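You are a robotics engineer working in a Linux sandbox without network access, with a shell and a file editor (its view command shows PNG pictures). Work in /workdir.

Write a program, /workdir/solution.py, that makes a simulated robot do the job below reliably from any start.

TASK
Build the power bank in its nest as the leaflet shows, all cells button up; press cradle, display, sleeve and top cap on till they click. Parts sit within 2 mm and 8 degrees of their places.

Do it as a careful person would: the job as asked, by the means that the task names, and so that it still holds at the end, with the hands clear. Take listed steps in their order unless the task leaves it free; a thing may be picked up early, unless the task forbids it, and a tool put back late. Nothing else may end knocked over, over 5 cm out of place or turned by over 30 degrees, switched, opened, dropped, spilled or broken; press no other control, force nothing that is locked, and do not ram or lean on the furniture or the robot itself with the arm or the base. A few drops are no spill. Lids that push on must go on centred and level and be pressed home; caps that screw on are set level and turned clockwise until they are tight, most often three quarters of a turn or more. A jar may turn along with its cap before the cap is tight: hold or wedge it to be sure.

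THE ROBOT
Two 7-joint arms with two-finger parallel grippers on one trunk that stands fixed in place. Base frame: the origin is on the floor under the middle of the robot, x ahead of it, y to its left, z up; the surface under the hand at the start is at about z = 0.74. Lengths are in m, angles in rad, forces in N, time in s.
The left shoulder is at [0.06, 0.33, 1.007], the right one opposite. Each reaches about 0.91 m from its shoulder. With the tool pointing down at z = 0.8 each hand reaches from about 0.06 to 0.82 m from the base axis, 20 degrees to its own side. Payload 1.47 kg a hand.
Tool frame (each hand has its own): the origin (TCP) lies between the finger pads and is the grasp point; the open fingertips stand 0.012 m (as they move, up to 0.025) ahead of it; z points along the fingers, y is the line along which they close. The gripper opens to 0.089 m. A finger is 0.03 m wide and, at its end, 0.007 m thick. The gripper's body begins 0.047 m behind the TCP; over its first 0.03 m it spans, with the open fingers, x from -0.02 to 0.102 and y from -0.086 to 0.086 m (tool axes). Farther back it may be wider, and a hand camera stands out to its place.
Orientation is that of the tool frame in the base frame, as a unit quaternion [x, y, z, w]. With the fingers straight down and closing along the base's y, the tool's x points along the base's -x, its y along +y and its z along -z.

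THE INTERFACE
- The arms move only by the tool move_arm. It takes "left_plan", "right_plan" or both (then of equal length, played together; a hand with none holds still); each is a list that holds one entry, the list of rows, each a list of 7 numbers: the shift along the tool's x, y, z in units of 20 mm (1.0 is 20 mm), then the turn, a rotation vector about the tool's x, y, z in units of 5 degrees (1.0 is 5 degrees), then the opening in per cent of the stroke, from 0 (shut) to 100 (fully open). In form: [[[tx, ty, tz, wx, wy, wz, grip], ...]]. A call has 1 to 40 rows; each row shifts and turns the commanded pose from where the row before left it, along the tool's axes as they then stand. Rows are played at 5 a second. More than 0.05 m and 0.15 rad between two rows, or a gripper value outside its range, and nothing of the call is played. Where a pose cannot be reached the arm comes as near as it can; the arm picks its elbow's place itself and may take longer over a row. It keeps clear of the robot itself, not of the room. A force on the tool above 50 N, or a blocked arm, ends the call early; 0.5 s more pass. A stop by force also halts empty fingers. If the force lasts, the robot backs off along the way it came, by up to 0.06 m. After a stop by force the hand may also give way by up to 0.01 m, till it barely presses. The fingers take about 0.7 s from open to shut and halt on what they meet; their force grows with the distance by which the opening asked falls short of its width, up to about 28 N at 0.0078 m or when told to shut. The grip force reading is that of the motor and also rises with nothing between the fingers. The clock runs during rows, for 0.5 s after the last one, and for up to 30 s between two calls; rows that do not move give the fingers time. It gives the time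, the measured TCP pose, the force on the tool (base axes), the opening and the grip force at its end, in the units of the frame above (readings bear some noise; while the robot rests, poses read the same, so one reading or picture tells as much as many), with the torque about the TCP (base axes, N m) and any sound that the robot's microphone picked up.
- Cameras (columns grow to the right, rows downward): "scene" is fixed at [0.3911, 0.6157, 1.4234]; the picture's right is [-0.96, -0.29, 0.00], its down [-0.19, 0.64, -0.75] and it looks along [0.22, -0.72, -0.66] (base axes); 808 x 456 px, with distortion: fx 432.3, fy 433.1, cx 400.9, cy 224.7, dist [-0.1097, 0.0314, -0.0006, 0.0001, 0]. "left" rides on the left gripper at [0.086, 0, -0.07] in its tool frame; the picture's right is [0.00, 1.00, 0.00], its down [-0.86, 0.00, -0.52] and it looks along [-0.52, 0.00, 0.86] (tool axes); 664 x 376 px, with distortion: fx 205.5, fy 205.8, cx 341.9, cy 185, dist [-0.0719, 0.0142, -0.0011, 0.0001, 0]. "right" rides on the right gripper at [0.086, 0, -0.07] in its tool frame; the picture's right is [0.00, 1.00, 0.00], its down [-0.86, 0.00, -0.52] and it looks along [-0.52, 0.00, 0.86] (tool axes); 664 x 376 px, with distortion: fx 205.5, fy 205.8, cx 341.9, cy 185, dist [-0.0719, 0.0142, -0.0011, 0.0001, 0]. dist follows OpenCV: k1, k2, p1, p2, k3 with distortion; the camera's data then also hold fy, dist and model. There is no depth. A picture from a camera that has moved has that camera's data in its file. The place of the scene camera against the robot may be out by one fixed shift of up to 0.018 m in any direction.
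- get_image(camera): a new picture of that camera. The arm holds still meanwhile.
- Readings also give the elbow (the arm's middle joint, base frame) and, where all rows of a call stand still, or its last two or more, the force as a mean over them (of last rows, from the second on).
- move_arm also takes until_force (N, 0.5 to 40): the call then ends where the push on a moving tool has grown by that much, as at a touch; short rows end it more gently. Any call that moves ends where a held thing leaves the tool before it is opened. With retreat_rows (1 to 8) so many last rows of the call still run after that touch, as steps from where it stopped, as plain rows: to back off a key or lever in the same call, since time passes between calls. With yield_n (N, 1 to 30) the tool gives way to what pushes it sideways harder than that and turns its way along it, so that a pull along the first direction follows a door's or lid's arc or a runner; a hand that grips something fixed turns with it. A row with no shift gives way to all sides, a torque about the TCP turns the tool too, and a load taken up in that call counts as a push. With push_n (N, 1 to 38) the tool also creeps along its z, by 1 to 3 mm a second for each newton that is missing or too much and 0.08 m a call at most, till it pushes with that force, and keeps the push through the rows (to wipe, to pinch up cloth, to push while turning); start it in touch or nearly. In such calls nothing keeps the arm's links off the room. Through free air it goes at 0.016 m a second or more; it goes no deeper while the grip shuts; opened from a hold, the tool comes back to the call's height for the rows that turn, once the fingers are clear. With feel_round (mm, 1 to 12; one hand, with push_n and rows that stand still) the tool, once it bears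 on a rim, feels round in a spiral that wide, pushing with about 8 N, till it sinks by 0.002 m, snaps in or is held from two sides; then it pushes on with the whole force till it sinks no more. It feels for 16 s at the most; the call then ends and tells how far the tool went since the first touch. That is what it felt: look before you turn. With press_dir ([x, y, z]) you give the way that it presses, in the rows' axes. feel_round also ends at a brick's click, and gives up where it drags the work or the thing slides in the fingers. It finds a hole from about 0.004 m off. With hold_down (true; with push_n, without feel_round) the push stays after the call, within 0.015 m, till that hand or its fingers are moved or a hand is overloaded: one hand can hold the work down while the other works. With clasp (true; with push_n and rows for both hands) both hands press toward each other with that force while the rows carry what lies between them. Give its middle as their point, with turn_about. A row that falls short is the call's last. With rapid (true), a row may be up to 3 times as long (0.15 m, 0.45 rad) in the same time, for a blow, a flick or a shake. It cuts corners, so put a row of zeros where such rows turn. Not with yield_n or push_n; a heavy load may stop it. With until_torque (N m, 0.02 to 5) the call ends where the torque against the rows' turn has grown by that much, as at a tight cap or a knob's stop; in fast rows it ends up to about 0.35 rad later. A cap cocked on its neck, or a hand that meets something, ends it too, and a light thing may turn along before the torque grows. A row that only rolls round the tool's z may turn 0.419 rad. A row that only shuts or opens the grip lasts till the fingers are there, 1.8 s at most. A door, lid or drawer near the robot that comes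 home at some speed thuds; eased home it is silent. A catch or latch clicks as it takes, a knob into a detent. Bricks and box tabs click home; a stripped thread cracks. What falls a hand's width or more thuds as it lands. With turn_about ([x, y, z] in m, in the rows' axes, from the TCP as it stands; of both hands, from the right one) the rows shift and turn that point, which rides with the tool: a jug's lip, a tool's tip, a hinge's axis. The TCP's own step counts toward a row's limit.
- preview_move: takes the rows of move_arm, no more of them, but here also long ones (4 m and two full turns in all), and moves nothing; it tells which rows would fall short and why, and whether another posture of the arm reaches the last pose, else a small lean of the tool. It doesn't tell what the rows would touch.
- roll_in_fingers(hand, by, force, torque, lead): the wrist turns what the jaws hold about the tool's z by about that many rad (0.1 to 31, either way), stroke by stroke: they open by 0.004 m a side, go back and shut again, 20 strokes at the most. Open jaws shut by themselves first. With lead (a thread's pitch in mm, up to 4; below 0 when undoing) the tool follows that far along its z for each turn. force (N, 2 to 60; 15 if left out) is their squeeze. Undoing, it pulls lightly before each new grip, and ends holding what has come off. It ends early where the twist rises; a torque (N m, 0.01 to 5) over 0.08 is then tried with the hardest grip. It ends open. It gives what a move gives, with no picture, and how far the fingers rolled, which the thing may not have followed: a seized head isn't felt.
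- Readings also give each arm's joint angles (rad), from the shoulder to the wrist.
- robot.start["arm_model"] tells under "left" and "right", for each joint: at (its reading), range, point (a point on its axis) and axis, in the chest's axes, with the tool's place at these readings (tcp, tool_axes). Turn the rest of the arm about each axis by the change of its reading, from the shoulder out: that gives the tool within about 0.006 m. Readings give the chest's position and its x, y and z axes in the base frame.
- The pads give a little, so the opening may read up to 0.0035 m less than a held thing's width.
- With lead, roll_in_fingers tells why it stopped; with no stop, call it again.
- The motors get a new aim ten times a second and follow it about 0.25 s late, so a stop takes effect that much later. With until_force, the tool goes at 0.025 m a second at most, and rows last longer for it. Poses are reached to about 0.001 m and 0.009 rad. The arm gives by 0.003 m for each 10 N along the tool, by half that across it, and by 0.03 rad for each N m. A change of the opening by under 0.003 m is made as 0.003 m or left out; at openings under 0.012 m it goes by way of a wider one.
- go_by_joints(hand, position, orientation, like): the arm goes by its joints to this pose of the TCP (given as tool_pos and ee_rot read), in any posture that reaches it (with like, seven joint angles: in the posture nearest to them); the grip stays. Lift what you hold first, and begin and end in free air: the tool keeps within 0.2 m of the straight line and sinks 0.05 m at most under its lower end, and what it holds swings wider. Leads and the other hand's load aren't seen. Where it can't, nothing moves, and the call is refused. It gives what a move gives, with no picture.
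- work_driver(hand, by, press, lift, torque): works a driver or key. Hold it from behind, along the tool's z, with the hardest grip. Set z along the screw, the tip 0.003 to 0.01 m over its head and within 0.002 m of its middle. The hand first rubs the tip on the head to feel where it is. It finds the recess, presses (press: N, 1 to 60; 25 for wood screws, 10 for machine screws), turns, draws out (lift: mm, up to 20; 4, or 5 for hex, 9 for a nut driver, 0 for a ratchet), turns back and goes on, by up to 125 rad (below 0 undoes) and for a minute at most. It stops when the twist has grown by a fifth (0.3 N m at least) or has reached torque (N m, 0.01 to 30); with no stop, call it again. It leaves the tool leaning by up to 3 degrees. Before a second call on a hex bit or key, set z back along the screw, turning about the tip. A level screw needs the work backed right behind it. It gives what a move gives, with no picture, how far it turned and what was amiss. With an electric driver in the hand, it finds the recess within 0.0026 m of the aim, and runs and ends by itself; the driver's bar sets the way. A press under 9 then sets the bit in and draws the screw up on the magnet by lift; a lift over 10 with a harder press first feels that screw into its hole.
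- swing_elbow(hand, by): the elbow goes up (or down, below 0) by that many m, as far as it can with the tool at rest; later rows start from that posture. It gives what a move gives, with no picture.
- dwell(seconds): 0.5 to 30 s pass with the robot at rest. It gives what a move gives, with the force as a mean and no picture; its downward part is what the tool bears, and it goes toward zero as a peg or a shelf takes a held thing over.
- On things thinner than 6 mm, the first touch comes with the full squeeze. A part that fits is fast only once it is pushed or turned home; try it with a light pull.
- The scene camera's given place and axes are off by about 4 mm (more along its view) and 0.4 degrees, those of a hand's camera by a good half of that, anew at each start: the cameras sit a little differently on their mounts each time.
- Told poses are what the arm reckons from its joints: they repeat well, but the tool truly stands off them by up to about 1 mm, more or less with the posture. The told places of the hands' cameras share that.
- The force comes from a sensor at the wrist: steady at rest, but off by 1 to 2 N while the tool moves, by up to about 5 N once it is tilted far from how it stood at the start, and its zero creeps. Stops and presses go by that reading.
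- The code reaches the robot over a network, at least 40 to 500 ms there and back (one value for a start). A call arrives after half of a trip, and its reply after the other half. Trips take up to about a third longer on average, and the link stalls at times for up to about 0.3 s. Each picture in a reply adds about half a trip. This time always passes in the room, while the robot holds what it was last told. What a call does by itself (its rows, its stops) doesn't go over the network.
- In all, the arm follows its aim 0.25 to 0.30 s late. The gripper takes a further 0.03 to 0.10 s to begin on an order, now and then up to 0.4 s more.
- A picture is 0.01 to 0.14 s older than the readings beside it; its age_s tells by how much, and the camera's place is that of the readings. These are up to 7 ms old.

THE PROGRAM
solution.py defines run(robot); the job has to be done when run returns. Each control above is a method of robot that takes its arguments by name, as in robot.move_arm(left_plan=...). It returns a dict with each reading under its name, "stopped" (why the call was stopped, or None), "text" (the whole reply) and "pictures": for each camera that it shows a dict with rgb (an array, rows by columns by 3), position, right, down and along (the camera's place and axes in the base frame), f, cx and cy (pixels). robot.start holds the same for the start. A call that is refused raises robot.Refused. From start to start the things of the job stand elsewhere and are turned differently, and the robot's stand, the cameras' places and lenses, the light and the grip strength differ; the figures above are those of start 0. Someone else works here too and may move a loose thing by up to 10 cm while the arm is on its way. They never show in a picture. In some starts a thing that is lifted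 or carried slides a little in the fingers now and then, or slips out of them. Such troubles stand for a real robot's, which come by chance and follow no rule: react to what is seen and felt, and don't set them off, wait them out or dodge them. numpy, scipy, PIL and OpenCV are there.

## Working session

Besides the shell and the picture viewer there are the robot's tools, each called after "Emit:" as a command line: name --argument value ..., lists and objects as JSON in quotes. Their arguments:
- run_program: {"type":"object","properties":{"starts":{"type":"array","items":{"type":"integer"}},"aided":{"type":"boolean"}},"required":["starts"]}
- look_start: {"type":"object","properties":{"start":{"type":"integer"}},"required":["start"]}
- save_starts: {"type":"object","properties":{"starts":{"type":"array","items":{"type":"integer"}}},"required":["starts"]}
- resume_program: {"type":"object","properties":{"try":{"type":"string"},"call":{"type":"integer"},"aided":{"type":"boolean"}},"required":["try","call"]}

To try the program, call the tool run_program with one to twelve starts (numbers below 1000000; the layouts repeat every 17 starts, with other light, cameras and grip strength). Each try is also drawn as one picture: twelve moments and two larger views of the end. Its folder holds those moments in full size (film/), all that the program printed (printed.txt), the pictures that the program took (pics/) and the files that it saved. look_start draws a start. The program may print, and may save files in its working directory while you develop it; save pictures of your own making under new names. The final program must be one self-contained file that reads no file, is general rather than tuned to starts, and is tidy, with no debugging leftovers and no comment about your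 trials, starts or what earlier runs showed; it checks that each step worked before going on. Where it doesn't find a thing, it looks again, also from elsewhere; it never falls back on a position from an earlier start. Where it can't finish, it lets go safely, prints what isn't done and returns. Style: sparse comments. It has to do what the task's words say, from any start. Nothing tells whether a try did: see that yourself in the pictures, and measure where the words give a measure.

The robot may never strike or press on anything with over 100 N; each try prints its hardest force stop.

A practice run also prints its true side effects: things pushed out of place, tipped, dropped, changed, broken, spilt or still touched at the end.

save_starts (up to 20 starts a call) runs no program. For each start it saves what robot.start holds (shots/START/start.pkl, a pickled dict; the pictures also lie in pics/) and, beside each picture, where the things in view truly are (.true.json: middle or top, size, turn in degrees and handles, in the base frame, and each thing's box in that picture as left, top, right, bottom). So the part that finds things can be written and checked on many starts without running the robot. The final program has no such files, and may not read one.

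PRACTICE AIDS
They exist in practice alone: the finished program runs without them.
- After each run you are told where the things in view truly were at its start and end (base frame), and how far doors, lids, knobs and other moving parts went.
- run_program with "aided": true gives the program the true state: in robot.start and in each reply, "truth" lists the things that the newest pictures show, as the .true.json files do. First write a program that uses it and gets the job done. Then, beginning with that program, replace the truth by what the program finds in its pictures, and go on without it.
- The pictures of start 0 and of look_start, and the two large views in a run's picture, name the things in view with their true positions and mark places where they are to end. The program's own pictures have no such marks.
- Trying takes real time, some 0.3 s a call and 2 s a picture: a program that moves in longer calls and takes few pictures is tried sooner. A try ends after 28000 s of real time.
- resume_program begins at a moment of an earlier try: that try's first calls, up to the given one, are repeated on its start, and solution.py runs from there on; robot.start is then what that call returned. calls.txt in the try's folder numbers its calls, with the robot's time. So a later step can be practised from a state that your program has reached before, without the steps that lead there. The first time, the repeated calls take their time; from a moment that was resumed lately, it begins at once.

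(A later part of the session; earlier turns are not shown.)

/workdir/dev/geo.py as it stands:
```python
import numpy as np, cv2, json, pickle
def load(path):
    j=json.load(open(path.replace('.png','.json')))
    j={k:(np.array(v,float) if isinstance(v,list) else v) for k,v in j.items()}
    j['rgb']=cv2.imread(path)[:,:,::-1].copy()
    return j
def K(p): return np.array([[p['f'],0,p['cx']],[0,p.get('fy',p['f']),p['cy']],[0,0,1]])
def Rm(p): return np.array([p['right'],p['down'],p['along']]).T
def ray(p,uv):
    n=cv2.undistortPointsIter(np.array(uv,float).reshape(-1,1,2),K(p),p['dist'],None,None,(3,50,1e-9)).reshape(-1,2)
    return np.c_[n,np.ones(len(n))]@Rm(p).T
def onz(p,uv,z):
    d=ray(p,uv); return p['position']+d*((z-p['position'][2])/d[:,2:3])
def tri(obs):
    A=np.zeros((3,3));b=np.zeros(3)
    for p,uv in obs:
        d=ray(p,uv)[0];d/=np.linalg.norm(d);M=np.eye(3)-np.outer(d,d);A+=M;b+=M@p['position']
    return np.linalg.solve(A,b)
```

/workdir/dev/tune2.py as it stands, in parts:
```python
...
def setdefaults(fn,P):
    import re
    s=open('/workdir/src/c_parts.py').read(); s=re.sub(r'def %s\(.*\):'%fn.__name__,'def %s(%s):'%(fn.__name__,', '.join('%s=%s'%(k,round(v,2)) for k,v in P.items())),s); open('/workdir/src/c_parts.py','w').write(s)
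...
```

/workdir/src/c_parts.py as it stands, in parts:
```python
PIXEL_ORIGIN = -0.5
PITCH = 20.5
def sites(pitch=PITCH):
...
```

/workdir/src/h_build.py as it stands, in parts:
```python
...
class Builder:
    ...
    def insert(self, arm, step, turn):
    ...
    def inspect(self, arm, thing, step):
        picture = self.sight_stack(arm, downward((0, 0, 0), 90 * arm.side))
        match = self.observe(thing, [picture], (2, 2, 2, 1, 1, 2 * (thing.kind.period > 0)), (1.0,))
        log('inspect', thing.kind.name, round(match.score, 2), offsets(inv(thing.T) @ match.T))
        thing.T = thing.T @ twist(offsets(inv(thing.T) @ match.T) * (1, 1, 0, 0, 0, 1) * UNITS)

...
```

```bash
cd /workdir; for f in mk.sh hdr.py sub.py lg.sh calls.py truth.py show.py slips.py obs.py st.py tune2.py lib.py det.py plan1.py; do echo "=== $f"; cat dev/$f; done; nproc; free -g; df -h /workdir | tail -1; ls runs
```

```text
=== mk.sh
#!/bin/bash
# mk.sh [state file] [last step]
cd /workdir; cat src/*.py dev/hdr.py > solution.py
S=${1:-}; [ -n "$S" ] && S=/workdir/$S && python3 -c "import pickle;print('call',pickle.load(open('$S','rb'))['call'])"
cat >> solution.py <<F
def run(robot):
    b, first = begin(robot, '$S')
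    try:
        for i in range(first, ${2:-18}):
            save(b, i); b.build(STEPS[i])
        save(b, i + 1)
    except Exception:
        log(traceback.format_exc()); print(traceback.format_exc()[-300:])
F
=== hdr.py

import sys, os, pickle, time, traceback; sys.path.insert(0, '/workdir/dev')
from rec import Rec
np.set_printoptions(precision=2, suppress=True, linewidth=250)
cv2.setNumThreads(1)
DEV = {}
def log(*a):
    with open('dev.txt', 'a') as f: print('%4d %5.0f' % (DEV['r'].n, time.process_time()), *a, file=f)
def save(b, i):
    ts = b.bench.things
    pickle.dump(dict(call=DEV['r'].n, i=i, bench={k: v.T if k == 'leaflet' else v for k, v in vars(b.bench).items() if k != 'things'}, things=[dict(vars(t), kind=t.kind.name) for t in ts], stack=[ts.index(t) for t in b.stack],
        arms=[dict(mount=a.mount, aim=a.aim, jaws=a.jaws, chain=vars(a.chain)) for a in b.arms], parked=[a in b.parked for a in b.arms]), open('state%d.pkl' % i, 'wb'))
    log('======== STEP', i, STEPS[i].kind.name if i < len(STEPS) else 'end')
def restore(b, f):
    s = pickle.load(open(f, 'rb')); K = {k.name: k for k in KINDS}
    b.bench = Bench.__new__(Bench); vars(b.bench).update(s['bench']); b.bench.things = []; b.bench.leaflet = Thing(LEAFLET, b.bench.leaflet)
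    for d in s['things']:
        t = Thing(K[d['kind']], d['T']); vars(t).update(dict(d, kind=t.kind)); b.bench.things.append(t)
    b.stack = [b.bench.things[i] for i in s['stack']]
    if '011_' in f:
        n = b.stack[0]; n.T = shift(*n.T[:2, 3], b.bench.table + MAT) @ spin('z', yaw_of(n.T))
        b.bench.all(DISPLAY)[0].T = shift(.724, .284, b.bench.table + MAT) @ spin('z', 171)
        for t, st in zip(b.stack[1:], STEPS): t.T = b.seat(st)
    for a, d, p in zip(b.arms, s['arms'], s['parked']):
        a.mount, a.aim, a.jaws = d['mount'], d['aim'], d['jaws']; vars(a.chain).update(d['chain'])
        if p: b.parked.add(a)
    DEV['r'].n = s['call']
    return s['i']
_observe = Builder.observe
def observe(self, thing, pictures, *a, **k):
    m = _observe(self, thing, pictures, *a, **k)
    with open('obs.pkl', 'ab') as f: pickle.dump(dict(call=DEV['r'].n, kind=thing.kind.name, T0=thing.T, T=m.T, score=m.score, who=sys._getframe(1).f_code.co_name, mounts={a.hand: a.mount for a in self.arms}, others=[(t.kind.name, t.T) for t in self.bench.things if t is not thing]), f)
    return m
Builder.observe = observe
def begin(robot, state=None):
    if 'arm_model' not in robot.start: robot.start['arm_model'] = pickle.load(open('/workdir/shots/0/start.pkl', 'rb'))['arm_model']
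    DEV['r'] = robot = Rec(robot); b = Builder(robot)
    if state: return b, restore(b, state)
    b.take_stock(); return b, 0
=== sub.py
def sub(f,a,b,n=1):
    f='/workdir/'+f if '/' in f else __import__('glob').glob('/workdir/src/'+f+'_*.py')[0]
    s=open(f).read(); assert a in s,(f,a); open(f,'w').write(s.replace(a,b,n))
def between(f,a,b,new):
    f='/workdir/'+f if '/' in f else __import__('glob').glob('/workdir/src/'+f+'_*.py')[0]
    s=open(f).read(); i=s.index(a); j=s.index(b,i) if b else len(s); open(f,'w').write(s[:i]+new+s[j:])
=== lg.sh
#!/bin/bash
cat /workdir/runs/$1*/dev.txt | sed -E 's/^ *([0-9]+) +[0-9]+ /\1 /; s/the force on the tool changed by as much as was asked//; s/; the commanded pose[^[]*//; s/stopped in row//' | tr -s ' ' | cut -c1-${W:-150}
=== calls.py
import sys,glob,re; sys.path.insert(0,'/workdir/dev')
from rec import read
import numpy as np
np.set_printoptions(precision=3,suppress=True,linewidth=250)
d=glob.glob('/workdir/runs/'+sys.argv[1])[0]; L=read(d); a,b=int(sys.argv[2]),int(sys.argv[3])
for c,n,kw,r in L[1:]:
    if a<=c<=b:
        h=kw.get('hand') or kw.get('camera') or ('left' if 'left_plan' in kw else 'right')
        if n=='get_image': print(c,'pic',h); continue
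        rows=np.array(kw[h+'_plan'][0]) if n=='move_arm' else None
        snd=[l for l in r['text'].split('\n') if not re.match(r'(t:|left_|right_|chest|(left|right) joints allow)',l)]
        print(c,r['t'],h[0],n[:4],'' if rows is None else '%dx %s g%.1f'%(len(rows),(rows[:,:3].sum(0)*20).round(2),rows[-1,6]*.888),{k:v for k,v in kw.items() if k in('until_force','push_n','feel_round','yield_n')} or '',(np.array(r[h+'_tool_pos'])*1e3).round(1),r[h+'_contact_force'],'w%.1f'%(r[h+'_opening']*1e3),np.degrees(r[h+'_joint angles']).round(1) if len(sys.argv)>4 else '',' | '.join(snd)[:int(__import__('os').environ.get('W',110))])
=== truth.py
import sys,glob; sys.path.insert(0,'/workdir/dev')
from rec import read
L=read(glob.glob('/workdir/runs/%03d_start%s'%(int(sys.argv[1]),sys.argv[2]))[0]); last=None
for c,n,kw,r in L:
    if n=='get_image' and int(sys.argv[3])<=c<=int(sys.argv[4]):
        x=[(t['name'].split()[-1],t['centre'],t['yaw'],t['tilt'],t['foot_top_z']) for t in r.get('truth',[]) if any(k in t['name'] for k in sys.argv[5:])]
        if x!=last: print(c,*x)
        last=x
=== show.py
import sys; sys.path.insert(0,'/workdir/dev')
from obs import *
n,s=int(sys.argv[1]),int(sys.argv[2]); calls=list(map(int,sys.argv[3:])); ims=[]
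for o in observations(n,s):
    if o['call'] in calls:
        p=pic(o); sh=KN[o['kind']].shape; mg=int(os.environ.get('M',8))
        ims+=[overlay(p,sh,o['T'],lines=False,margin=mg),overlay(p,sh,o['T'],margin=mg)][:int(os.environ.get('K',2))]
sheet(ims)
=== slips.py
import sys; sys.path.insert(0,'/workdir/dev')
from obs import *
NM={'contact plate':PLATE,'lithium cell':CELL,'cell spacer':SPACER,'contact bar':BAR,'charging board':BOARD,'power button cap':BUTTON,'cell cradle':CRADLE,'charge display':DISPLAY,'metal sleeve':SLEEVE,'top cap':CAP}
if __name__=='__main__':
  for s in sys.argv[2:]:
    print('==',s)
    for o in observations(int(sys.argv[1]),int(s)):
        if o['who']!='check_load': continue
        k=KN[o['kind']]; mid=apply(o['T0'],k.shape.middle); L=o['shot'][4]
        c=[t for t in L.get('truth',[]) if NM.get(t['name']) is k and norm(t['centre']-mid)<.03]
        if c:
            t=min(c,key=lambda t:norm(t['centre']-mid)); R=o['shot'][3][:3,:3]; d=R.T@(t['centre']-mid)/MM; f=R.T@(apply(o['T'],k.shape.middle)-mid)/MM
            if norm(d)>1.6 or t['tilt']>1: print(o['call'],k.name,'true',d.round(1),t['tilt'],'fit',f.round(1),tilt_of(o['T']).round(1),round(o['score'],2))
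=== obs.py
import sys; sys.path.insert(0,'/workdir/dev')
from lib import *
KN={k.name:k for k in KINDS}
def observations(n,s=None):
    """[(record, picture)] of a logged run"""
    d=rundir(n,s); S={x[0]:x for x in shots(n,s)}; out=[]
    with open(d+'/obs.pkl','rb') as f:
        while True:
            try: o=pickle.load(f)
            except EOFError: break
            if o['call'] in S and o['who']!='calibrate':
                x=S[o['call']]; o['hand']=x[1]; o['shot']=x; out.append(o)
    return out
def pic(o): return rawpic(o['shot'],o['mounts'][o['hand']])
def cover(o): return quads_of([Thing(KN[n],T) for n,T in o['others'] if norm(T[:3,3]-o['T'][:3,3])<0.16])
=== st.py
import sys; sys.path.insert(0,'/workdir/dev')
from obs import *
class A:
    def __init__(s,h): s.hand=h; s.side=1 if h=='left' else -1; s.chain=Chain(pickle.load(open('/workdir/shots/0/start.pkl','rb')),h)
arms=[A('left'),A('right')]
def state(n,s,i):
    d=pickle.load(open(rundir(n,s)+'/state%d.pkl'%i,'rb')); b=Bench.__new__(Bench); vars(b).update(d['bench']); b.things=[]; b.leaflet=Thing(LEAFLET,b.leaflet)
    for x in d['things']:
        t=Thing(KN[x['kind']],x['T']); vars(t).update(dict(x,kind=t.kind)); b.things.append(t)
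    return b,[b.things[k] for k in d['stack']]
=== tune2.py
import sys; sys.path.insert(0,'/workdir/dev')
from obs import *
import inspect
def cover(o,r=0.14): return quads_of([Thing(KN[n],T) for n,T in o['others'] if norm(T[:3,3]-o['T'][:3,3])<r and n in KN and abs(np.linalg.det(T)-1)<1e-3])
def tune2(fn, groups, names, iters=5, fixed={}, prior=0.6):
    """groups: [pictures, T, leeway, cover]"""
    P = {k: v.default for k, v in inspect.signature(fn).parameters.items()}; P.update(fixed); P0=dict(P)
    cur=[g[1] for g in groups]; k=len(names)
    for it in range(iters):
        sh = Shape(fn(**P)); n = len(sh.shades)
        alts = [[Shape(fn(**{**P, q: P[q] + s * 0.2})) for s in (-1, 1)] for q in names]
        H = np.eye(k)/prior**2; g = np.array([P[q]-P0[q] for q in names])/prior**2; sc = []
        for gi,(ps,T0,lee,cov) in enumerate(groups):
            m = fit(sh, T0, ps, lee, zooms=(1.0,), cover=cov); T = cur[gi]= m.T; sc.append(m.score)
            A=np.zeros((k+6,k+6)); b=np.zeros(k+6)
            for p in ps:
                w = Window(p, sh, T, cover=cov); r = w.compare(sh, T, False)
                if r is None: continue
                shade,_,clear=w.render(sh,T); share = w.coverage(shade, n + 1); body = share[..., n] < .5
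                around = (clear & ~grow(body, 2)).astype(np.float32)[..., None] + 1e-4
                ground = blur(w.image * around, 2.) / blur(around, 2.); used = clear & grow(body, 5); gate = used[..., None].astype(np.float32)
                gain = ((blur(w.image.mean(2), 1.5)[used, None].clip(0) + 1.5) / 255) ** (1 / GAMMA - 1) / GAMMA
                def res(s, T):
                    a = blur(w.coverage(w.render(s, T)[0], n + 1), .6); d = ((w.image - a[..., :n] @ (255 * (r['colours'] / 255) ** GAMMA) - a[..., n:n + 1] * ground) * gate)@VIVID
                    return ((blur(d, .6) - .85 * blur(d, 2.5))[used] * gain).ravel()
                r0 = res(sh, T); wt = 1 / (1 + r0 ** 2 / (9 * np.median(r0 ** 2) + 30))
                J = [(res(b_, T) - res(a_, T)) / 0.4 for a_, b_ in alts]
                for i in range(6):
                    d = np.eye(6)[i] * (0.2e-3 if i < 3 else np.radians(.4))
                    J.append((res(sh, T @ twist(d)) - res(sh, T @ twist(-d))) / (0.4 if i < 3 else .8))
                J = np.array(J).T; v = 100 * ((wt * r0 ** 2).mean()+1); A += J.T @ (J * wt[:, None]) / v; b += J.T @ (wt * r0) / v
            S=np.diag(1 / np.maximum(lee, 1e-4) ** 2); b[k:]+=S@(log6(inv(T0)@T)/U6)
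            Ai = np.linalg.inv(A[k:, k:] + S)
            H += A[:k, :k] - A[:k, k:] @ Ai @ A[k:, :k]; g += b[:k] - A[:k, k:] @ Ai @ b[k:]
        d = (-1.2 * np.linalg.solve(H, g)).clip(-.7, .7)
        for q, x in zip(names, d): P[q] = round(float(P[q] + x), 3)
    print(fn.__name__, 'score', np.round(sc, 2), 'last step', np.abs(d).max().round(2), '\n  ', ', '.join('%s=%.2f(%.2f)' % (q, P[q], s) for q, s in zip(names, np.sqrt(np.diag(np.linalg.inv(H))))))
    print('   dz',np.round([(a[2,3]-g[1][2,3])/MM for a,g in zip(cur,groups)],2))
    return P
def setdefaults(fn,P):
    import re
    s=open('/workdir/src/c_parts.py').read(); s=re.sub(r'def %s\(.*\):'%fn.__name__,'def %s(%s):'%(fn.__name__,', '.join('%s=%s'%(k,round(v,2)) for k,v in P.items())),s); open('/workdir/src/c_parts.py','w').write(s)
def pickgroups(runs,name,hand=True):
    G=[]
    for n,s in runs:
        O=[o for o in observations(n,s) if o['kind']==name and abs(np.linalg.det(o['T'])-1)<1e-3]
        for a,b in zip(O,O[1:]):
            if a['who']==b['who']=='pick' and b['call']-a['call']<4:
                lv=tilt_of(levelled(a['T0']))<.01; G.append([[pic(a),pic(b)],pose(np.r_[a['T'][:2,3],a['T0'][2,3]],a['T'][:3,:3]),(2,2,.2,0,0,2*(KN[name].period>0)) if lv else (3,3,3,3,3,3),cover(a)])
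            if hand and a['who']=='pick' and b['who']=='check_load': G.append([[pic(b)],b['T0'],(.6,.6,.4,.7,.7,.3),None])
    return G
=== lib.py
import glob, json, sys, time, pickle, os
os.environ.setdefault('OPENBLAS_NUM_THREADS', '1')
for _f in sorted(glob.glob('/workdir/src/*.py')): exec(compile(open(_f).read(), _f, 'exec'))
np.set_printoptions(precision=3, suppress=True, linewidth=220)
cv2.setNumThreads(1)
from rec import read
def told(p):
    U, _, Vt = np.linalg.svd(np.array([p['right'], p['down'], p['along']]).T)
    return pose(p['position'], U @ Vt)
def rundir(n, s=None): return glob.glob('/workdir/runs/%03d_%s' % (n, '*' if s is None else 'start%d' % s))[0]
def shots(n, s=None):
    """[(call, hand, data, tool pose, reply)] of a logged run"""
    d = rundir(n, s); L = read(d); fs = [f for f in sorted(glob.glob(d + '/pics/*.png'), key=lambda f: int(os.path.basename(f).split('_')[0]))]
    k = sum(1 for x in L if x[1] == 'get_image'); fs = fs[len(fs) - k:]
    out = []; last = L[0][3]
    for c, name, kw, r in L:
        if 'left_tool_pos' in r: last = r
        if name == 'get_image':
            h = kw['camera']; p = dict(r['pictures'][h]); p['file'] = fs[len(out)]; p['rgb'] = cv2.imread(p['file'])[:, :, ::-1]
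            out.append((c, h, p, pose(last[h + '_tool_pos'], Rotation.from_quat(last[h + '_ee_rot']).as_matrix()) if h != 'scene' else None, last))
    return out
def six(T): return np.r_[T[:3, 3] * 1e3, np.degrees(rotvec(T))].round(2)
def overlay(pic, shape, T, size=390, gamma=0.7, margin=6, lines=True):
    w = Window(pic, shape, T, 1.0, margin); z = size / max(w.width, w.height)
    w = Window(pic, shape, T, z, int(margin * z))
    im = (255 * (w.image.clip(0, 255) / 255) ** (gamma / GAMMA)).astype(np.uint8)
    idx, _ = rasterize(apply(w.view @ T, shape.quads), w.focal, w.cx - .5, w.cy - .5, w.width, w.height)
    g = np.r_[shape.group, -1][idx]; e = np.zeros(g.shape, bool); e[:, :-1] |= g[:, 1:] != g[:, :-1]; e[:-1] |= g[1:] != g[:-1]
    if lines: im[e] = 0.4 * im[e] + 0.6 * np.array([255, 0, 255])
    out = np.zeros((size, size, 3), np.uint8); im = im[:size, :size]; out[:im.shape[0], :im.shape[1]] = im
    return out
def sheet(ims, f='/tmp/a.png', cols=4):
    ims = list(ims)
    while len(ims) % cols: ims.append(ims[0] * 0)
    cv2.imwrite(f, np.vstack([np.hstack(ims[i:i + cols]) for i in range(0, len(ims), cols)])[:, :, ::-1])
def tune(fn, obs, names, iters=6, leeway=(3, 3, 3, 3, 3, 3), fixed={}):
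    """fit the dimensions of fn jointly with one pose per picture"""
    import inspect
    P = {k: v.default for k, v in inspect.signature(fn).parameters.items()}; P.update(fixed)
    obs = [[p, T, T] for p, T in obs]
    for it in range(iters):
        sh = Shape(fn(**P)); n = len(sh.shades)
        alts = [[Shape(fn(**{**P, k: P[k] + s * 0.2})) for s in (-1, 1)] for k in names]
        H = np.eye(len(names)) * 3.0; g = np.zeros(len(names)); sc = []
        for o in obs:
            m = fit(sh, o[1], [o[0]], leeway, zooms=(0.5, 1.0) if it == 0 else (1.0,)); o[1] = T = m.T; sc.append(m.score)
            w = Window(o[0], sh, T); r = w.compare(sh, T, False)
            share = w.coverage(w.render(sh, T)[0], n + 2); body = share[..., :n].sum(2) > .5
            around = (w.valid & ~grow(body, 2)).astype(np.float32)[..., None] + 1e-4
            ground = blur(w.image * around, 2.) / blur(around, 2.); used = w.valid & grow(body, 5); gate = used[..., None].astype(np.float32)
            gain = ((blur(w.image.mean(2), 1.5)[used, None].clip(0) + 1.5) / 255) ** (1 / GAMMA - 1) / GAMMA
            def res(s, T):
                a = blur(w.coverage(w.render(s, T)[0], n + 2), .6); d = (w.image - a[..., :n] @ (255 * (r['colours'] / 255) ** GAMMA) - a[..., n:n + 1] * ground) * gate
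                return ((blur(d, .6) - .85 * blur(d, 2.5))[used] * gain).ravel()
            r0 = res(sh, T); wt = 1 / (1 + r0 ** 2 / (9 * np.median(r0 ** 2) + 30))
            J = [(res(b, T) - res(a, T)) / 0.4 for a, b in alts]
            for i in range(6):
                d = np.eye(6)[i] * (0.2e-3 if i < 3 else np.radians(.4))
                J.append((res(sh, T @ twist(d)) - res(sh, T @ twist(-d))) / (0.4 if i < 3 else .8))
            J = np.array(J).T; v = 4 * (wt * r0 ** 2).mean(); A = J.T @ (J * wt[:, None]) / v; b = J.T @ (wt * r0) / v; k = len(names)
            Ai = np.linalg.inv(A[k:, k:] + np.diag(1 / np.maximum(leeway, 1e-4) ** 2))
            H += A[:k, :k] - A[:k, k:] @ Ai @ A[k:, :k]; g += b[:k] - A[:k, k:] @ Ai @ b[k:]
        d = (-1.3 * np.linalg.solve(H, g)).clip(-.7, .7)
        for k, x in zip(names, d): P[k] = round(float(P[k] + x), 3)
    print(fn.__name__, 'score', np.round(sc, 2), 'last step', np.abs(d).max().round(2), '\n  ', ', '.join('%s=%.2f(%.2f)' % (k, P[k], s) for k, s in zip(names, np.sqrt(np.diag(np.linalg.inv(H))))))
    return Shape(fn(**P)), obs
def zoomed(im, size=390, gm=.6):
    z = size / max(im.shape[:2]); im = (255 * (cv2.resize(np.ascontiguousarray(im).astype(np.uint8), None, fx=z, fy=z, interpolation=cv2.INTER_CUBIC) / 255.) ** gm).astype(np.uint8)[:size, :size]
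    o = np.zeros((size, size, 3), np.uint8); o[:im.shape[0], :im.shape[1]] = im; return o
if os.path.exists('/tmp/a.png'): os.remove('/tmp/a.png')
U6 = np.repeat([1e-3, np.pi / 180], 3)
def rawpic(s, mount=CAMERA):
    C = told(s[2]); tool = pose(s[3][:3, 3], C[:3, :3] @ CAMERA[:3, :3].T)
    return Picture(s[2], tool, mount, s[4][s[1] + '_opening'])
def log6(T): return np.r_[T[:3, 3], rotvec(T)]
def fingercal(ss):
    out = []
    for s in ss:
        p = rawpic(s); p.hand = apply(p.tool, Shape(linkage_faces(p.opening / MM)).quads)
        m = fit(Shape(finger_faces(p.opening / MM)), p.tool, [p], (4, 4, 4, .02, .02, .2)); out.append(log6(inv(m.T) @ p.tool))
    return twist(np.median(out, 0)) @ CAMERA
def survey(st):
    """calibrated survey pictures and all truth items of a recorded start"""
    n = 6 if st < 9 else 7; S = shots(n, st); f = '/tmp/mount%d.pkl' % st
    if not os.path.exists(f): pickle.dump({h: fingercal([s for s in S if s[1] == h][:4:3]) for h in ('left', 'right')}, open(f, 'wb'))
    M = pickle.load(open(f, 'rb')); truth = []
    for c, name, kw, r in read(rundir(n, st)):
        for t in r.get('truth', []):
            if not any(u['name'] == t['name'] and norm(np.subtract(u['centre'], t['centre'])) < 0.008 for u in truth): truth.append(t)
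    return [rawpic(s, M[h]) for h in M for s in [s for s in S if s[1] == h][:4]], truth
=== det.py
import sys; sys.path.insert(0,'/workdir/dev')
from lib import *
NM={'contact plate':PLATE,'lithium cell':CELL,'cell spacer':SPACER,'contact bar':BAR,'charging board':BOARD,'power button cap':BUTTON,'cell cradle':CRADLE,'charge display':DISPLAY,'metal sleeve':SLEEVE,'top cap':CAP}
for st in map(int,sys.argv[1:]):
    ps,tr=survey(st); t0=time.time(); b=Bench(ps); notes={}
    b.note=lambda k,h,m: notes.setdefault(k.name,[]).append((h,m))
    for k in KINDS: b.search(k,ps)
    N=b.all(NEST)[0].T[:3,3]
    print('== start',st,'%.0fs'%(time.time()-t0),'nest',N,'mat',(b.mat-N[:2]).ravel(),'leaf',b.leaflet[:2,3]-N[:2],yaw_of(b.leaflet).round(1),'MISSING',[k.name for k in KINDS if len(b.all(k))<k.count])
    print('  ',' '.join(k.split()[-1]+':'+','.join('%s%d/%d'%('*' if any(t.T is m.T for t in b.things) else '',h*100,m.score*100) for h,m in v) for k,v in notes.items()))
    for t in tr:
        k=NM[t['name']]; c=b.all(k)
        if not c: continue
        th=min(c,key=lambda x:norm(x.middle-t['centre'])); d=(th.middle-t['centre'])/MM; dy=wrap(yaw_of(th.T)-t['yaw'],k.period) if k.period else 0; dt=tilt_of(th.T)-t['tilt']
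        if norm(d)>2.5 or abs(dy)>3 or abs(dt)>6: print('   OFF',k.name,t['centre'],d.round(1),round(dy,1),round(dt,1))
    pickle.dump((b.mat,b.leaflet,[(t.kind.name,t.T) for t in b.things]),open('/workdir/dev/bench%d.pkl'%st,'wb'))
    if os.environ.get('SHOW'):
        ims=[]
        for k in os.environ['SHOW'].split(','):
            for h,m in notes[k][-4:]:
                ims+=[overlay(p,m.shape,m.T,size=250,margin=14) for p in sorted(ps,key=lambda p:norm(p.frame[:3,3]-m.T[:3,3]))[:3]]
        sheet(ims,cols=6)
=== plan1.py
import sys; sys.path.insert(0,'/workdir/dev')
from lib import *
KN={k.name:k for k in KINDS}
def bench(st):
    b=Bench.__new__(Bench); b.mat,b.leaflet,th=pickle.load(open('/workdir/dev/bench%d.pkl'%st,'rb')); b.things=[Thing(KN[n],T) for n,T in th]; b.table=b.things[0].T[2,3]-MAT; b.stands=[]
    if st in(0,4,8): b.leaflet=shift(*b.things[0].T[:2,3],.74)@shift(.194)
    return b
class A:
    def __init__(s,h): s.hand=h; s.side=1 if h=='left' else -1; s.chain=Chain(pickle.load(open('/workdir/shots/0/start.pkl','rb')),h)
arms=[A('left'),A('right')]
steps=[(PLATE,0,0,0,2.5),(CRADLE,0,0,1.8,0)]+[(CELL,x,y,3.2,15) for x,y in sites()]+[(SPACER,0,0,60.2,0),(BAR,0,10.25,68.2,0),(BAR,0,-10.25,68.2,0),(BOARD,0,0,76.7,0),(DISPLAY,6,0,78.4,0),(BUTTON,28.7,0,78.4,0),(SLEEVE,0,0,0,0),(CAP,0,0,78.1,0)]
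if __name__=='__main__':
  for st in map(int,sys.argv[1:]):
    b=bench(st); N=b.things[0].T; done=[]; out=[]; t0=time.time()
    for k,x,y,z,drop in steps:
        seat=N@shift(x*MM,y*MM,(z+9.8)*MM); goals=[seat@spin('z',a) for a in range(0,360,k.period or 45)]
        th=min([t for t in b.all(k) if t not in done],key=lambda t:norm(t.T[:3,3]-N[:3,3])+tilt_of(t.T))
        for rep in range(2):
            t1=time.time(); P=Planner(b,arms,th); g=P.best(goals,drop*MM); tag=''
            if not g: g=P.best(P.free_places(np.eye(4))); tag='STAGE'
            if not g: out.append(k.name+' NONE'); break
            out.append('%s%s:%s%.1f/%d(%.0fs)'%(tag,k.name.split()[-1],g.arm.hand[0],g.cost,180-tilt_of(th.T@g.hold),time.time()-t1)); th.T=g.goal
            if not tag: break
        th.T=seat; done.append(th)
    print(st,'%.0fs'%(time.time()-t0),' '.join(out))
2
               total        used        free      shared  buff/cache   available
Mem:               3           0           3           0           0           3
Swap:              0           0           0
/dev/vda        252G  1.9G   80G   3% /
002_start1
003_start2
004_start2
005_start2
006_start0
006_start1
006_start2
006_start3
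006_start4
006_start5
006_start6
006_start7
006_start8
007_start10
007_start11
007_start12
007_start13
007_start14
007_start15
007_start16
007_start9
008_start2
009_start2
010_start2
011_start0
011_start1
011_start5
011_start6
012_start5
013_start5
014_start3
```

View /workdir/start0/pics/000_scene.png

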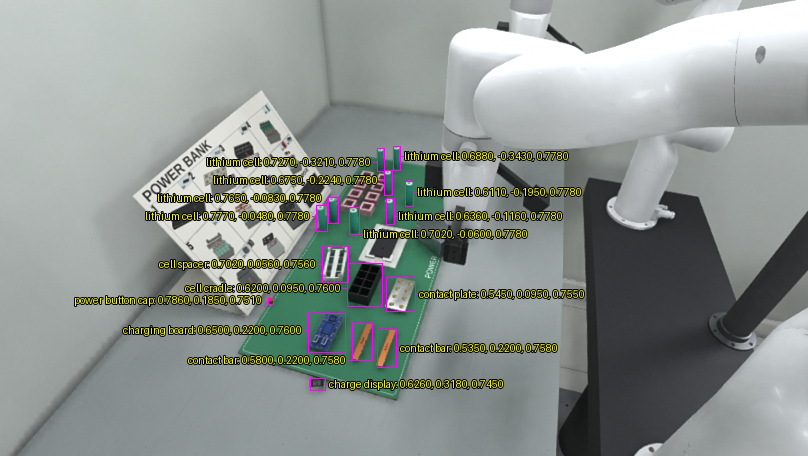

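```bash
cd /workdir; cat dev/rec.py dev/leaf.py; ls /tmp/*.png /tmp/*.pkl 2>/dev/null | head -30; ls runs/013_start5 runs/011_start0 | head -70
```

```text
import pickle, numpy as np
class Rec:
    """dev wrapper: logs every call and reply (without pixels)"""
    def __init__(s, robot):
        s._r = robot; s.start = robot.start; s.Refused = robot.Refused; s.n = 0
        s.f = open('log.pkl', 'wb'); s._log('start', {}, robot.start)
    def _log(s, name, kw, r):
        d = {k: v for k, v in r.items() if k != 'pictures'}
        d['pictures'] = {c: {k: v for k, v in p.items() if k != 'rgb'} for c, p in r.get('pictures', {}).items()}
        pickle.dump((s.n, name, kw, d), s.f); s.f.flush()
    def __getattr__(s, name):
        def f(**kw):
            r = getattr(s._r, name)(**kw); s.n += 1; s._log(name, kw, r); return r
        return f
def read(d):
    out = []
    with open(d + '/log.pkl', 'rb') as f:
        while True:
            try: out.append(pickle.load(f))
            except EOFError: return out
from geo import *
import glob
def proj(p,X):
    c=(X-p['position'])@Rm(p)
    uv,_=cv2.projectPoints(c.reshape(-1,3),np.zeros(3),np.zeros(3),K(p),p['dist'])
    return uv.reshape(X.shape[:-1]+(2,))
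fs=sorted(glob.glob('../runs/003_start2/pics/*.png'))[3:15]
o=np.array([0.763,0.225,0.745]); up=np.array([0.14,0,0.26]); u=up/np.linalg.norm(up)
cols=[0,1,3,2]; T={}
for i,f in enumerate(fs):
    c=cols[i//3]; fr=(0.74,0.46,0.17)[i%3]
    p=load(f); ctr=o+up*fr+[0,-0.06-c*0.1,0]
    a,b=np.meshgrid(np.linspace(-.06,.06,720),np.linspace(-.05,.05,600))
    X=ctr+a[...,None]*np.array([0,-1,0])-b[...,None]*u
    uv=proj(p,X).astype(np.float32)
    T[(i%3,c)]=cv2.remap(p['rgb'],uv[...,0],uv[...,1],cv2.INTER_CUBIC)[:,:,::-1]
for r in range(3):
    cv2.imwrite(f'/tmp/leaf{r}.png',np.vstack([np.hstack([T[(r,0)],T[(r,1)]]),np.hstack([T[(r,2)],T[(r,3)]])]))
/tmp/b.png
/tmp/leaf0.png
/tmp/leaf1.png
/tmp/leaf2.png
/tmp/m0.png
/tmp/m1.png
/tmp/m2.png
/tmp/mount12.pkl
/tmp/mount3.pkl
/tmp/nestobs.pkl
/tmp/obs.pkl
runs/011_start0:
calls.txt
dev.txt
film
film.png
log.pkl
obs.pkl
pics
printed.txt
solution.py
state0.pkl
state1.pkl
state2.pkl
state3.pkl
state4.pkl
state5.pkl
state6.pkl
state7.pkl
state8.pkl
state9.pkl

runs/013_start5:
calls.txt
dev.txt
film
film.png
log.pkl
obs.pkl
pics
printed.txt
solution.py
state13.pkl
state14.pkl
state15.pkl
state16.pkl
state17.pkl
state18.pkl
```

```bash
cd /workdir; W=170 dev/lg.sh 013 | tail -120
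```

```text
364 ======== STEP 13 charging board
364 grasp left 0.9 [-0. 0. 21.77] 0
367 sight charging board 0.41 [ 0.17 0.05 0. 0. 0. -0.04] [600.09 269.91 753.9 ] 0.0
369 sight charging board 0.39 [-0.1 -0.07 -0. 0. -0. 0.1 ] [600.16 270. 753.9 ] 0.0
373 gripped 36.7 [ 0.1 -0.34 -0.12 -0. -0.16 -0.02] [ 0.2 -0.3 0.5]
376 in hand charging board 0.4 [-0.34 -0.01 0.09 0.14 0.15 -0.2 ] 36.7
376 stack left 0.68 [ 0.09 0.92 -0.12 -0. 0. 0.09] [570.31 14.32 745.79]
378 above [-0.21 0.08 6.01]
379 in hand charging board 0.32 [-0.07 0.03 -0.08 0.06 0.04 -0.09] 36.7
380 entry False [-0.41 -0.22 0.31] [ 0.4 -0.3 0.8] 0
381 down 0 True [-0.31 -0.22 0.31] [ 0.3 -0.1 0.8] 0
382 in hand charging board 0.31 [-0.09 0.03 -0.04 0.05 -0.02 -0.1 ] 36.7
388 stack left 0.54 [-0.72 -0.48 -0.08 -0. 0. -0.05] [569.83 15.04 745.71]
388 inspect charging board 0.29 [ 0.33 -0.07 0.08 0.01 -0.12 0.08]
388 ======== STEP 14 display
388 grasp left 1.1 [-0. -0. 28.91] 0
391 sight display 0.48 [-0.02 0.06 0. 0. -0. -0.23] [724.05 283.97 745.91] 0.0
393 sight display 0.55 [-0.25 -0.05 0. 0. -0. -0.32] [723.96 283.73 745.91] 0.0
397 gripped 24.0 [-0.3 -0.42 0.22 0.09 0.07 0.06] [ 0.4 -0.1 0.6]
400 in hand display 0.79 [ 0.1 0.42 0.68 0.01 -0.35 0.01] 24.0
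400 stack left 0.52 [-0.4 0.36 -0.1 -0. 0. 0.04] [570.19 15.44 745.62]
402 above [-0.03 -0.12 3.39]
403 in hand display 0.59 [ 0.45 0.09 0.17 -0.03 -0.26 0.04] 24.0
404 entry True [ 0.27 -0.42 1.59] [ 0.6 -0.3 1.3] 0
405 feel [-0.33 0.48 1.39] [ 0.4 -1. 4.6] 0
406 in hand display 0.47 [ 0.33 0.05 0.24 -0.02 -0.08 0.03] 24.0
412 stack left 0.5 [ 0.85 0.41 0.04 -0. -0. -0.14] [570.6 14.6 745.65]
412 inspect display 0.16 [ 0. 0. -0. -0. 0. 0.]
416 touch [-0.23 -0.07 1.27] [ 0.1 -0.8 1.2] 0
417 press [ 0.37 -0.67 0.67] [ 0.03 -0.2 -1.73] [-0.3 -0.6 4.5] 0 
418 press [ 1.07 -1.17 0.67] [-0.05 -0.35 -4.73] [-0.7 0.3 8.4] 0 
419 press [ 1.17 -1.27 0.47] [-0.23 -0.28 -7.73] [-0.7 0.4 12.2] 0 
420 press [ 1.37 -1.47 -0.43] [ -0.4 -0.18 -10.73] [-1.7 1. 13. ] 1 
425 stack left 0.5 [-0.57 -0.12 -0.02 -0. 0. -0.17] [570.48 15.17 745.64]
425 inspect display 0.14 [-0. 0. 0. -0. -0. 0.]
425 ======== STEP 15 button
425 grasp left 1.2 [-5.66 -5.66 28.81] 0
428 sight button 0.8 [ 0.13 -0.22 0. 0. 0. -0. ] [699.97 206.43 745.91] 0.0
430 sight button 0.65 [-0.6 -0. 0. -0. 0. -0. ] [699.55 206.86 745.91] 0.0
434 gripped 8.8 [-0.08 -0.49 0.02 -0.06 0.15 0.03] [ 0.1 -0.1 0.4]
437 in hand button 0.73 [-0.46 -0.32 0.18 -0.14 1.02 0. ] 8.8
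437 stack left 0.51 [ 0.52 -0.26 -0.02 -0. 0. -0.03] [570.22 14.64 745.62]
439 above [ 0.5 -0.1 4.19]
440 in hand button 0.77 [-0.44 -0.19 -0.45 -0.02 0.07 -0. ] 8.8
441 entry False [ 0.2 -0.4 -0.11] [0.2 0.1 2.4] 1
442 in hand button 0.77 [-0.44 -0.17 -0.46 0.03 0.09 -0. ] 8.8
448 stack left 0.5 [ 0.37 -0.41 -0.08 -0. 0. -0.02] [569.81 14.27 745.54]
448 inspect button 0.0 [ 0. 0. 0. -0. -0. 0.]
448 ======== STEP 16 sleeve
452 sight sleeve 0.65 [-2.04 -0.71 2.04 0.74 0. 0.74] [ 436.15 -173.58 767.21] 90.0
454 sight sleeve 0.67 [ 0.61 -1. -0.59 0.13 0. 0.13] [ 437.13 -173.83 768.19] 90.0
458 gripped 2.0 [ 0.48 -0.29 -1.29 -0.26 0.1 0.09] [-0.6 -0.9 0.1]
463 set down 9 (right hand): [-0.4 -0.15 0.38 0.02 -0.03 -0.26] [-0.9 -0.6 0.2]
466 grasp right 1.0 [-0. 0. 85.05] 0
470 sight sleeve 0.5 [-1.15 1.04 0.07 -0. 0. -0.31] [ 517.07 -259.95 745.99] 0.2
472 sight sleeve 0.59 [-0.35 0.38 0.04 -0. 0. 0.17] [ 517.45 -260.3 745.95] 0.0
476 gripped 46.9 [-0. 0.15 -0.29 -0. 0.16 0.14] [-0.6 -0.8 0.4]
479 in hand sleeve 0.57 [-0.28 0. 0.44 -0.13 0.12 -0.24] 46.9
479 stack right 0.59 [-1.02 0.2 0.05 -0. 0. 0.32] [570.01 15.29 745.59]
481 above [ 0.59 0.01 81.66]
482 in hand sleeve 0.61 [-1.09 -0.13 0.71 -0.08 0.36 -0.28] 46.9
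483 entry True [ 0.19 0.51 79.36] [-0.8 -0.9 1. ] 0
484 feel [-0.21 1.01 78.96] [-0.6 -1.1 4. ] 0
485 in hand sleeve 0.6 [-0.9 -0.08 0.93 -0.07 -0.28 -0.32] 46.9
490 stack right 0.31 [ 0.4 0.75 0. -0. -0. -0.17] [570.75 14.89 745.59]
490 inspect sleeve 0.18 [-0.54 -1.02 -0.57 0.34 -0.06 -0.04]
494 touch [-0.83 0.17 -0.46] [-0.1 -1.4 0.3] 0
495 press [-0.63 -0.13 -2.56] [-0.03 -0.35 -3.46] [-0.2 -1.5 0.5] 0 
496 press [-0.13 -0.23 -4.26] [-0.08 -0.72 -6.46] [-0.9 -2.4 3.5] 0 
497 press [ 0.07 -0.43 -4.46] [-0.3 -1.32 -9.46] [-1.6 -2.7 7.2] 0 
498 press [ 0.47 -0.63 -4.96] [ -0.7 -2. -12.46] [-2.6 -3.9 9.8] 0 
499 press [ 0.37 -2.03 -6.26] [ -1.35 -2.98 -15.46] [-1.1 -3.5 11.8] 0 
500 press [ 0.47 -3.43 -8.86] [ -1.63 -3.85 -18.46] [-1.4 -4. 12. ] 0 
501 press [ 0.37 -4.93 -11.26] [ -1.98 -4.85 -21.46] [-3.8 -6.1 14.2] 0 
502 press [ -0.93 -4.23 -22.36] [ -2.93 -6.38 -24.46] [4. 1.4 0.6] 0 
503 press [ -0.43 -3.93 -25.76] [ -1.93 -6.03 -27.46] [2.8 0.6 1. ] 0 
504 press [ -0.43 -4.13 -29.46] [ -1.23 -5.88 -30.46] [ 1.6 -0.2 0.4] 0 
505 press [ -0.33 -4.13 -32.76] [ -0.83 -5.92 -33.46] [2.1 0.3 0.9] 0 
506 press [ -0.23 -4.23 -34.96] [ -0.3 -5.85 -36.46] [2.2 0.3 1.5] 0 
507 press [ -0.13 -4.23 -38.76] [ 0.25 -5.77 -39.46] [0.8 1.6 1.6] 0 
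508 press [ 0.07 -4.13 -38.86] [ 0.45 -5.37 -42.46] [-2.7 -1.8 7.1] 0 
509 press [ 0.07 -4.13 -38.86] [ -0.23 -5.83 -45.46] [-3.1 -2.3 11.1] 0 
514 stack right 0.45 [-0.32 -0.43 -0.02 0. -0. 0.09] [570.33 15.21 745.57]
514 inspect sleeve 0.72 [-3.38 -1.05 0.09 0.34 -0.86 3.12]
514 ======== STEP 17 top cap
514 grasp left 1.0 [-0. 0. 29.07] 0
518 sight top cap 0.52 [ 0.01 -0.3 -0.01 -0. -0. 0.07] [458. 41.42 746.1 ] 0.2
520 sight top cap 0.51 [ 0.27 -0.06 0.03 0. 0. 0. ] [458.19 41.21 746.07] 0.0
524 gripped 46.9 [ 0.1 0.05 -0.36 -0.14 0.21 -0.23] [0.3 0.3 0.2]
527 in hand top cap 0.6 [-0.01 0.06 -0.18 0.04 0.44 0.25] 46.9
527 stack left 0.35 [ 0.33 0.05 0. -0. 0. -0.05] [570.38 14.88 745.57]
529 above [-0.08 -0.28 6.4 ]
530 in hand top cap 0.59 [-0.61 0.04 0.43 0.23 0.19 0.09] 46.9
531 entry True [ 0.02 -0.18 4.3 ] [ 0.2 -0.3 0.8] 1
532 feel [-1.48 -0.98 3.9 ] [0.7 0. 3.2] 1
533 in hand top cap 0.57 [-0.51 0.02 0.4 0.19 0.14 0.08] 46.9
539 stack left 0.38 [ 0.42 -1.14 0.14 0. 0. -0.63] [569.23 14.46 745.71]
539 inspect top cap 0.4 [-0.23 -0.26 2.96 0.24 0.73 -0.76]
543 touch [-0.67 -0.19 7.34] [ 0. -0.1 1. ] 1
544 press [ 0.23 -0.79 7.34] [ 0. -0.03 4.34] [-0.4 0.3 4.5] 1 
545 press [ 1.03 -0.29 7.04] [-0.1 0.05 1.34] [-0.6 0.2 8. ] 1 
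546 press [ 1.13 -0.29 6.84] [-0.25 0.1 -1.66] [-0.9 0.3 10.6] 1 
547 press [ 1.33 -0.69 6.74] [-0.48 0.17 -4.66] [-1.3 1.5 14.4] 1 
548 press [ 1.53 -1.09 6.74] [-0.8 0.55 -7.66] [-2.4 1.8 18.5] 1 
549 press [ 1.83 -1.19 6.64] [ -1.4 1. -10.66] [-2.5 1.4 22. ] 1 
550 press [ 1.73 -1.29 6.54] [ -2.03 1.35 -13.66] [-2.2 1.2 25.8] 1 
551 press [ 2.03 -1.49 6.44] [ -2.58 1.65 -16.66] [-3.1 2.1 29.8] 1 
552 press [ 2.03 -1.59 6.34] [ -3.35 2.18 -19.66] [-3.2 2.5 33.6] 1 
553 press [ 2.03 -1.79 6.24] [ -4.15 2.8 -22.66] [-4. 2.4 37.3] 1 
554 press [ 1.73 -1.79 6.14] [ -5.15 3.4 -25.66] [-2.9 1.7 40.2] 1 
559 stack left 0.41 [ 0.57 0.97 0.2 -0. 0. 0.25] [570.2 13.88 745.91]
559 inspect top cap 0.4 [-0.27 -0.18 2.63 0.12 0.43 -0.05]
559 ======== STEP 18 end
```

```bash
cd /workdir; cp -r src dev/src_v1; cat > /tmp/t.py <<'E'
import sys; sys.path.insert(0,'/workdir/dev')
from tune2 import *
def upd(fn,**k):
    P={q:v.default for q,v in inspect.signature(fn).parameters.items()}; P.update(k); setdefaults(fn,P)
upd(plate_faces,L=39.5,W=19.2,t=1.55,r=4.37,h=3.5,pitch=20.4,hx=20.4)
upd(cell_faces,r=9.0,H=64.2,r1=7.1,r2=3.6,H2=65.3,b=0.6,bz=0.5)
upd(bar_faces,L=39.0,W=4.95,t=1.15,l=6.9,w=1.1,H=7.6)
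upd(display_faces,L=12.0,W=6.9,H=9.5,dx=3.5,y1=2.04,y0=-1.9,r1=2.7,r0=2.8,s=1.33)
upd(button_faces,r=4.25,H=10.1)
upd(sleeve_faces,L=43.65,W=23.2,t=1.5,H=82.0)
upd(cradle_faces,L=41.45,W=21.1,p=9.56,H=28.0,pitch=20.4)
upd(spacer_faces,L=41.3,W=20.9,p=9.7,h1=8.0,h2=10.4,s=5.7,sl=39.8,h3=16.7,H=19.7,bx=39.3,by=18.75,ax=32.5,ay=12.0)
upd(board_faces,L=38.7,W=18.35,t=1.6,ux=-26.0,uy=8.0,ul=7.05,uw=3.35,H=11.8,dx=6.0,dl=12.35,dw=7.3,fh=4.1,bx=28.9,bl=4.87)
upd(cap_faces,L=43.55,W=23.3,z0=4.0,H=12.95)
E
python3 /tmp/t.py; sed -i 's/^PITCH = 20.5/PITCH = 20.4/' src/c_parts.py; grep -n "^def .*_faces\|^PITCH" src/c_parts.py | cut -c1-200
```

```text
4:PITCH = 20.4
8:def plate_faces(L=39.5, W=19.2, t=1.55, r=4.37, h=3.5, hx=20.4, hr=1.7, pitch=20.4):
16:def cradle_faces(L=41.45, W=21.1, p=9.56, H=28.0, pitch=20.4):
19:def spacer_faces(L=41.3, W=20.9, p=9.7, h1=8.0, h2=10.4, s=5.7, sl=39.8, h3=16.7, H=19.7, bx=39.3, by=18.75, ax=32.5, ay=12.0, px=33.46, py=16.07):
27:def bar_faces(L=39.0, W=4.95, t=1.15, l=6.9, w=1.1, H=7.6):
30:def board_faces(L=38.7, W=18.35, t=1.6, ux=-26.0, uy=8.0, ul=7.05, uw=3.35, H=11.8, dx=6.0, dl=12.35, dw=7.3, fw=1.15, fh=4.1, bx=28.9, bl=4.87):
38:def display_faces(L=12.0, W=6.9, H=9.5, dx=3.5, y1=2.04, y0=-1.9, r1=2.7, r0=2.8, s=1.33):
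44:def button_faces(r=4.25, H=10.1):
47:def cell_faces(r=9.0, H=64.2, r1=7.1, r2=3.6, H2=65.3, b=0.6, bz=0.5):
53:def cap_faces(L=43.55, W=23.3, z0=4.0, z1=11.3, H=12.95, ux=-26.18, uy=7.84, ul=6.47, uw=2.8, dx=6.2, dl=9.88, dw=4.75, bx=29.2, br=3.58):
63:def base_faces(bl=43.85, bw=23.35, t=3.5, H=9.8, hx=20.5, hr=1.5, hh=14.0):
69:def nest_faces(L=61.55, W=41.7, t=3.5, bl=43.57, bw=23.58, H=9.8, cl=49.9, cw=29.6, ch=8.1, ax=30.3, ay=9.85, g=0.4):
75:def sleeve_faces(L=43.65, W=23.2, t=1.5, H=82.0):
81:def finger_faces(w=88.8, gap=0.0, e=-0.9, pw=14.71, pt=1.5, pe=0.3, pl=37.7, fw=16.1, ft=6.9, fl=38.0, kw=7.8, kt=14.03, ke=7.8, c=1.68, kc=3.0):
89:def linkage_faces(w=88.8):
97:def rack_faces():
```

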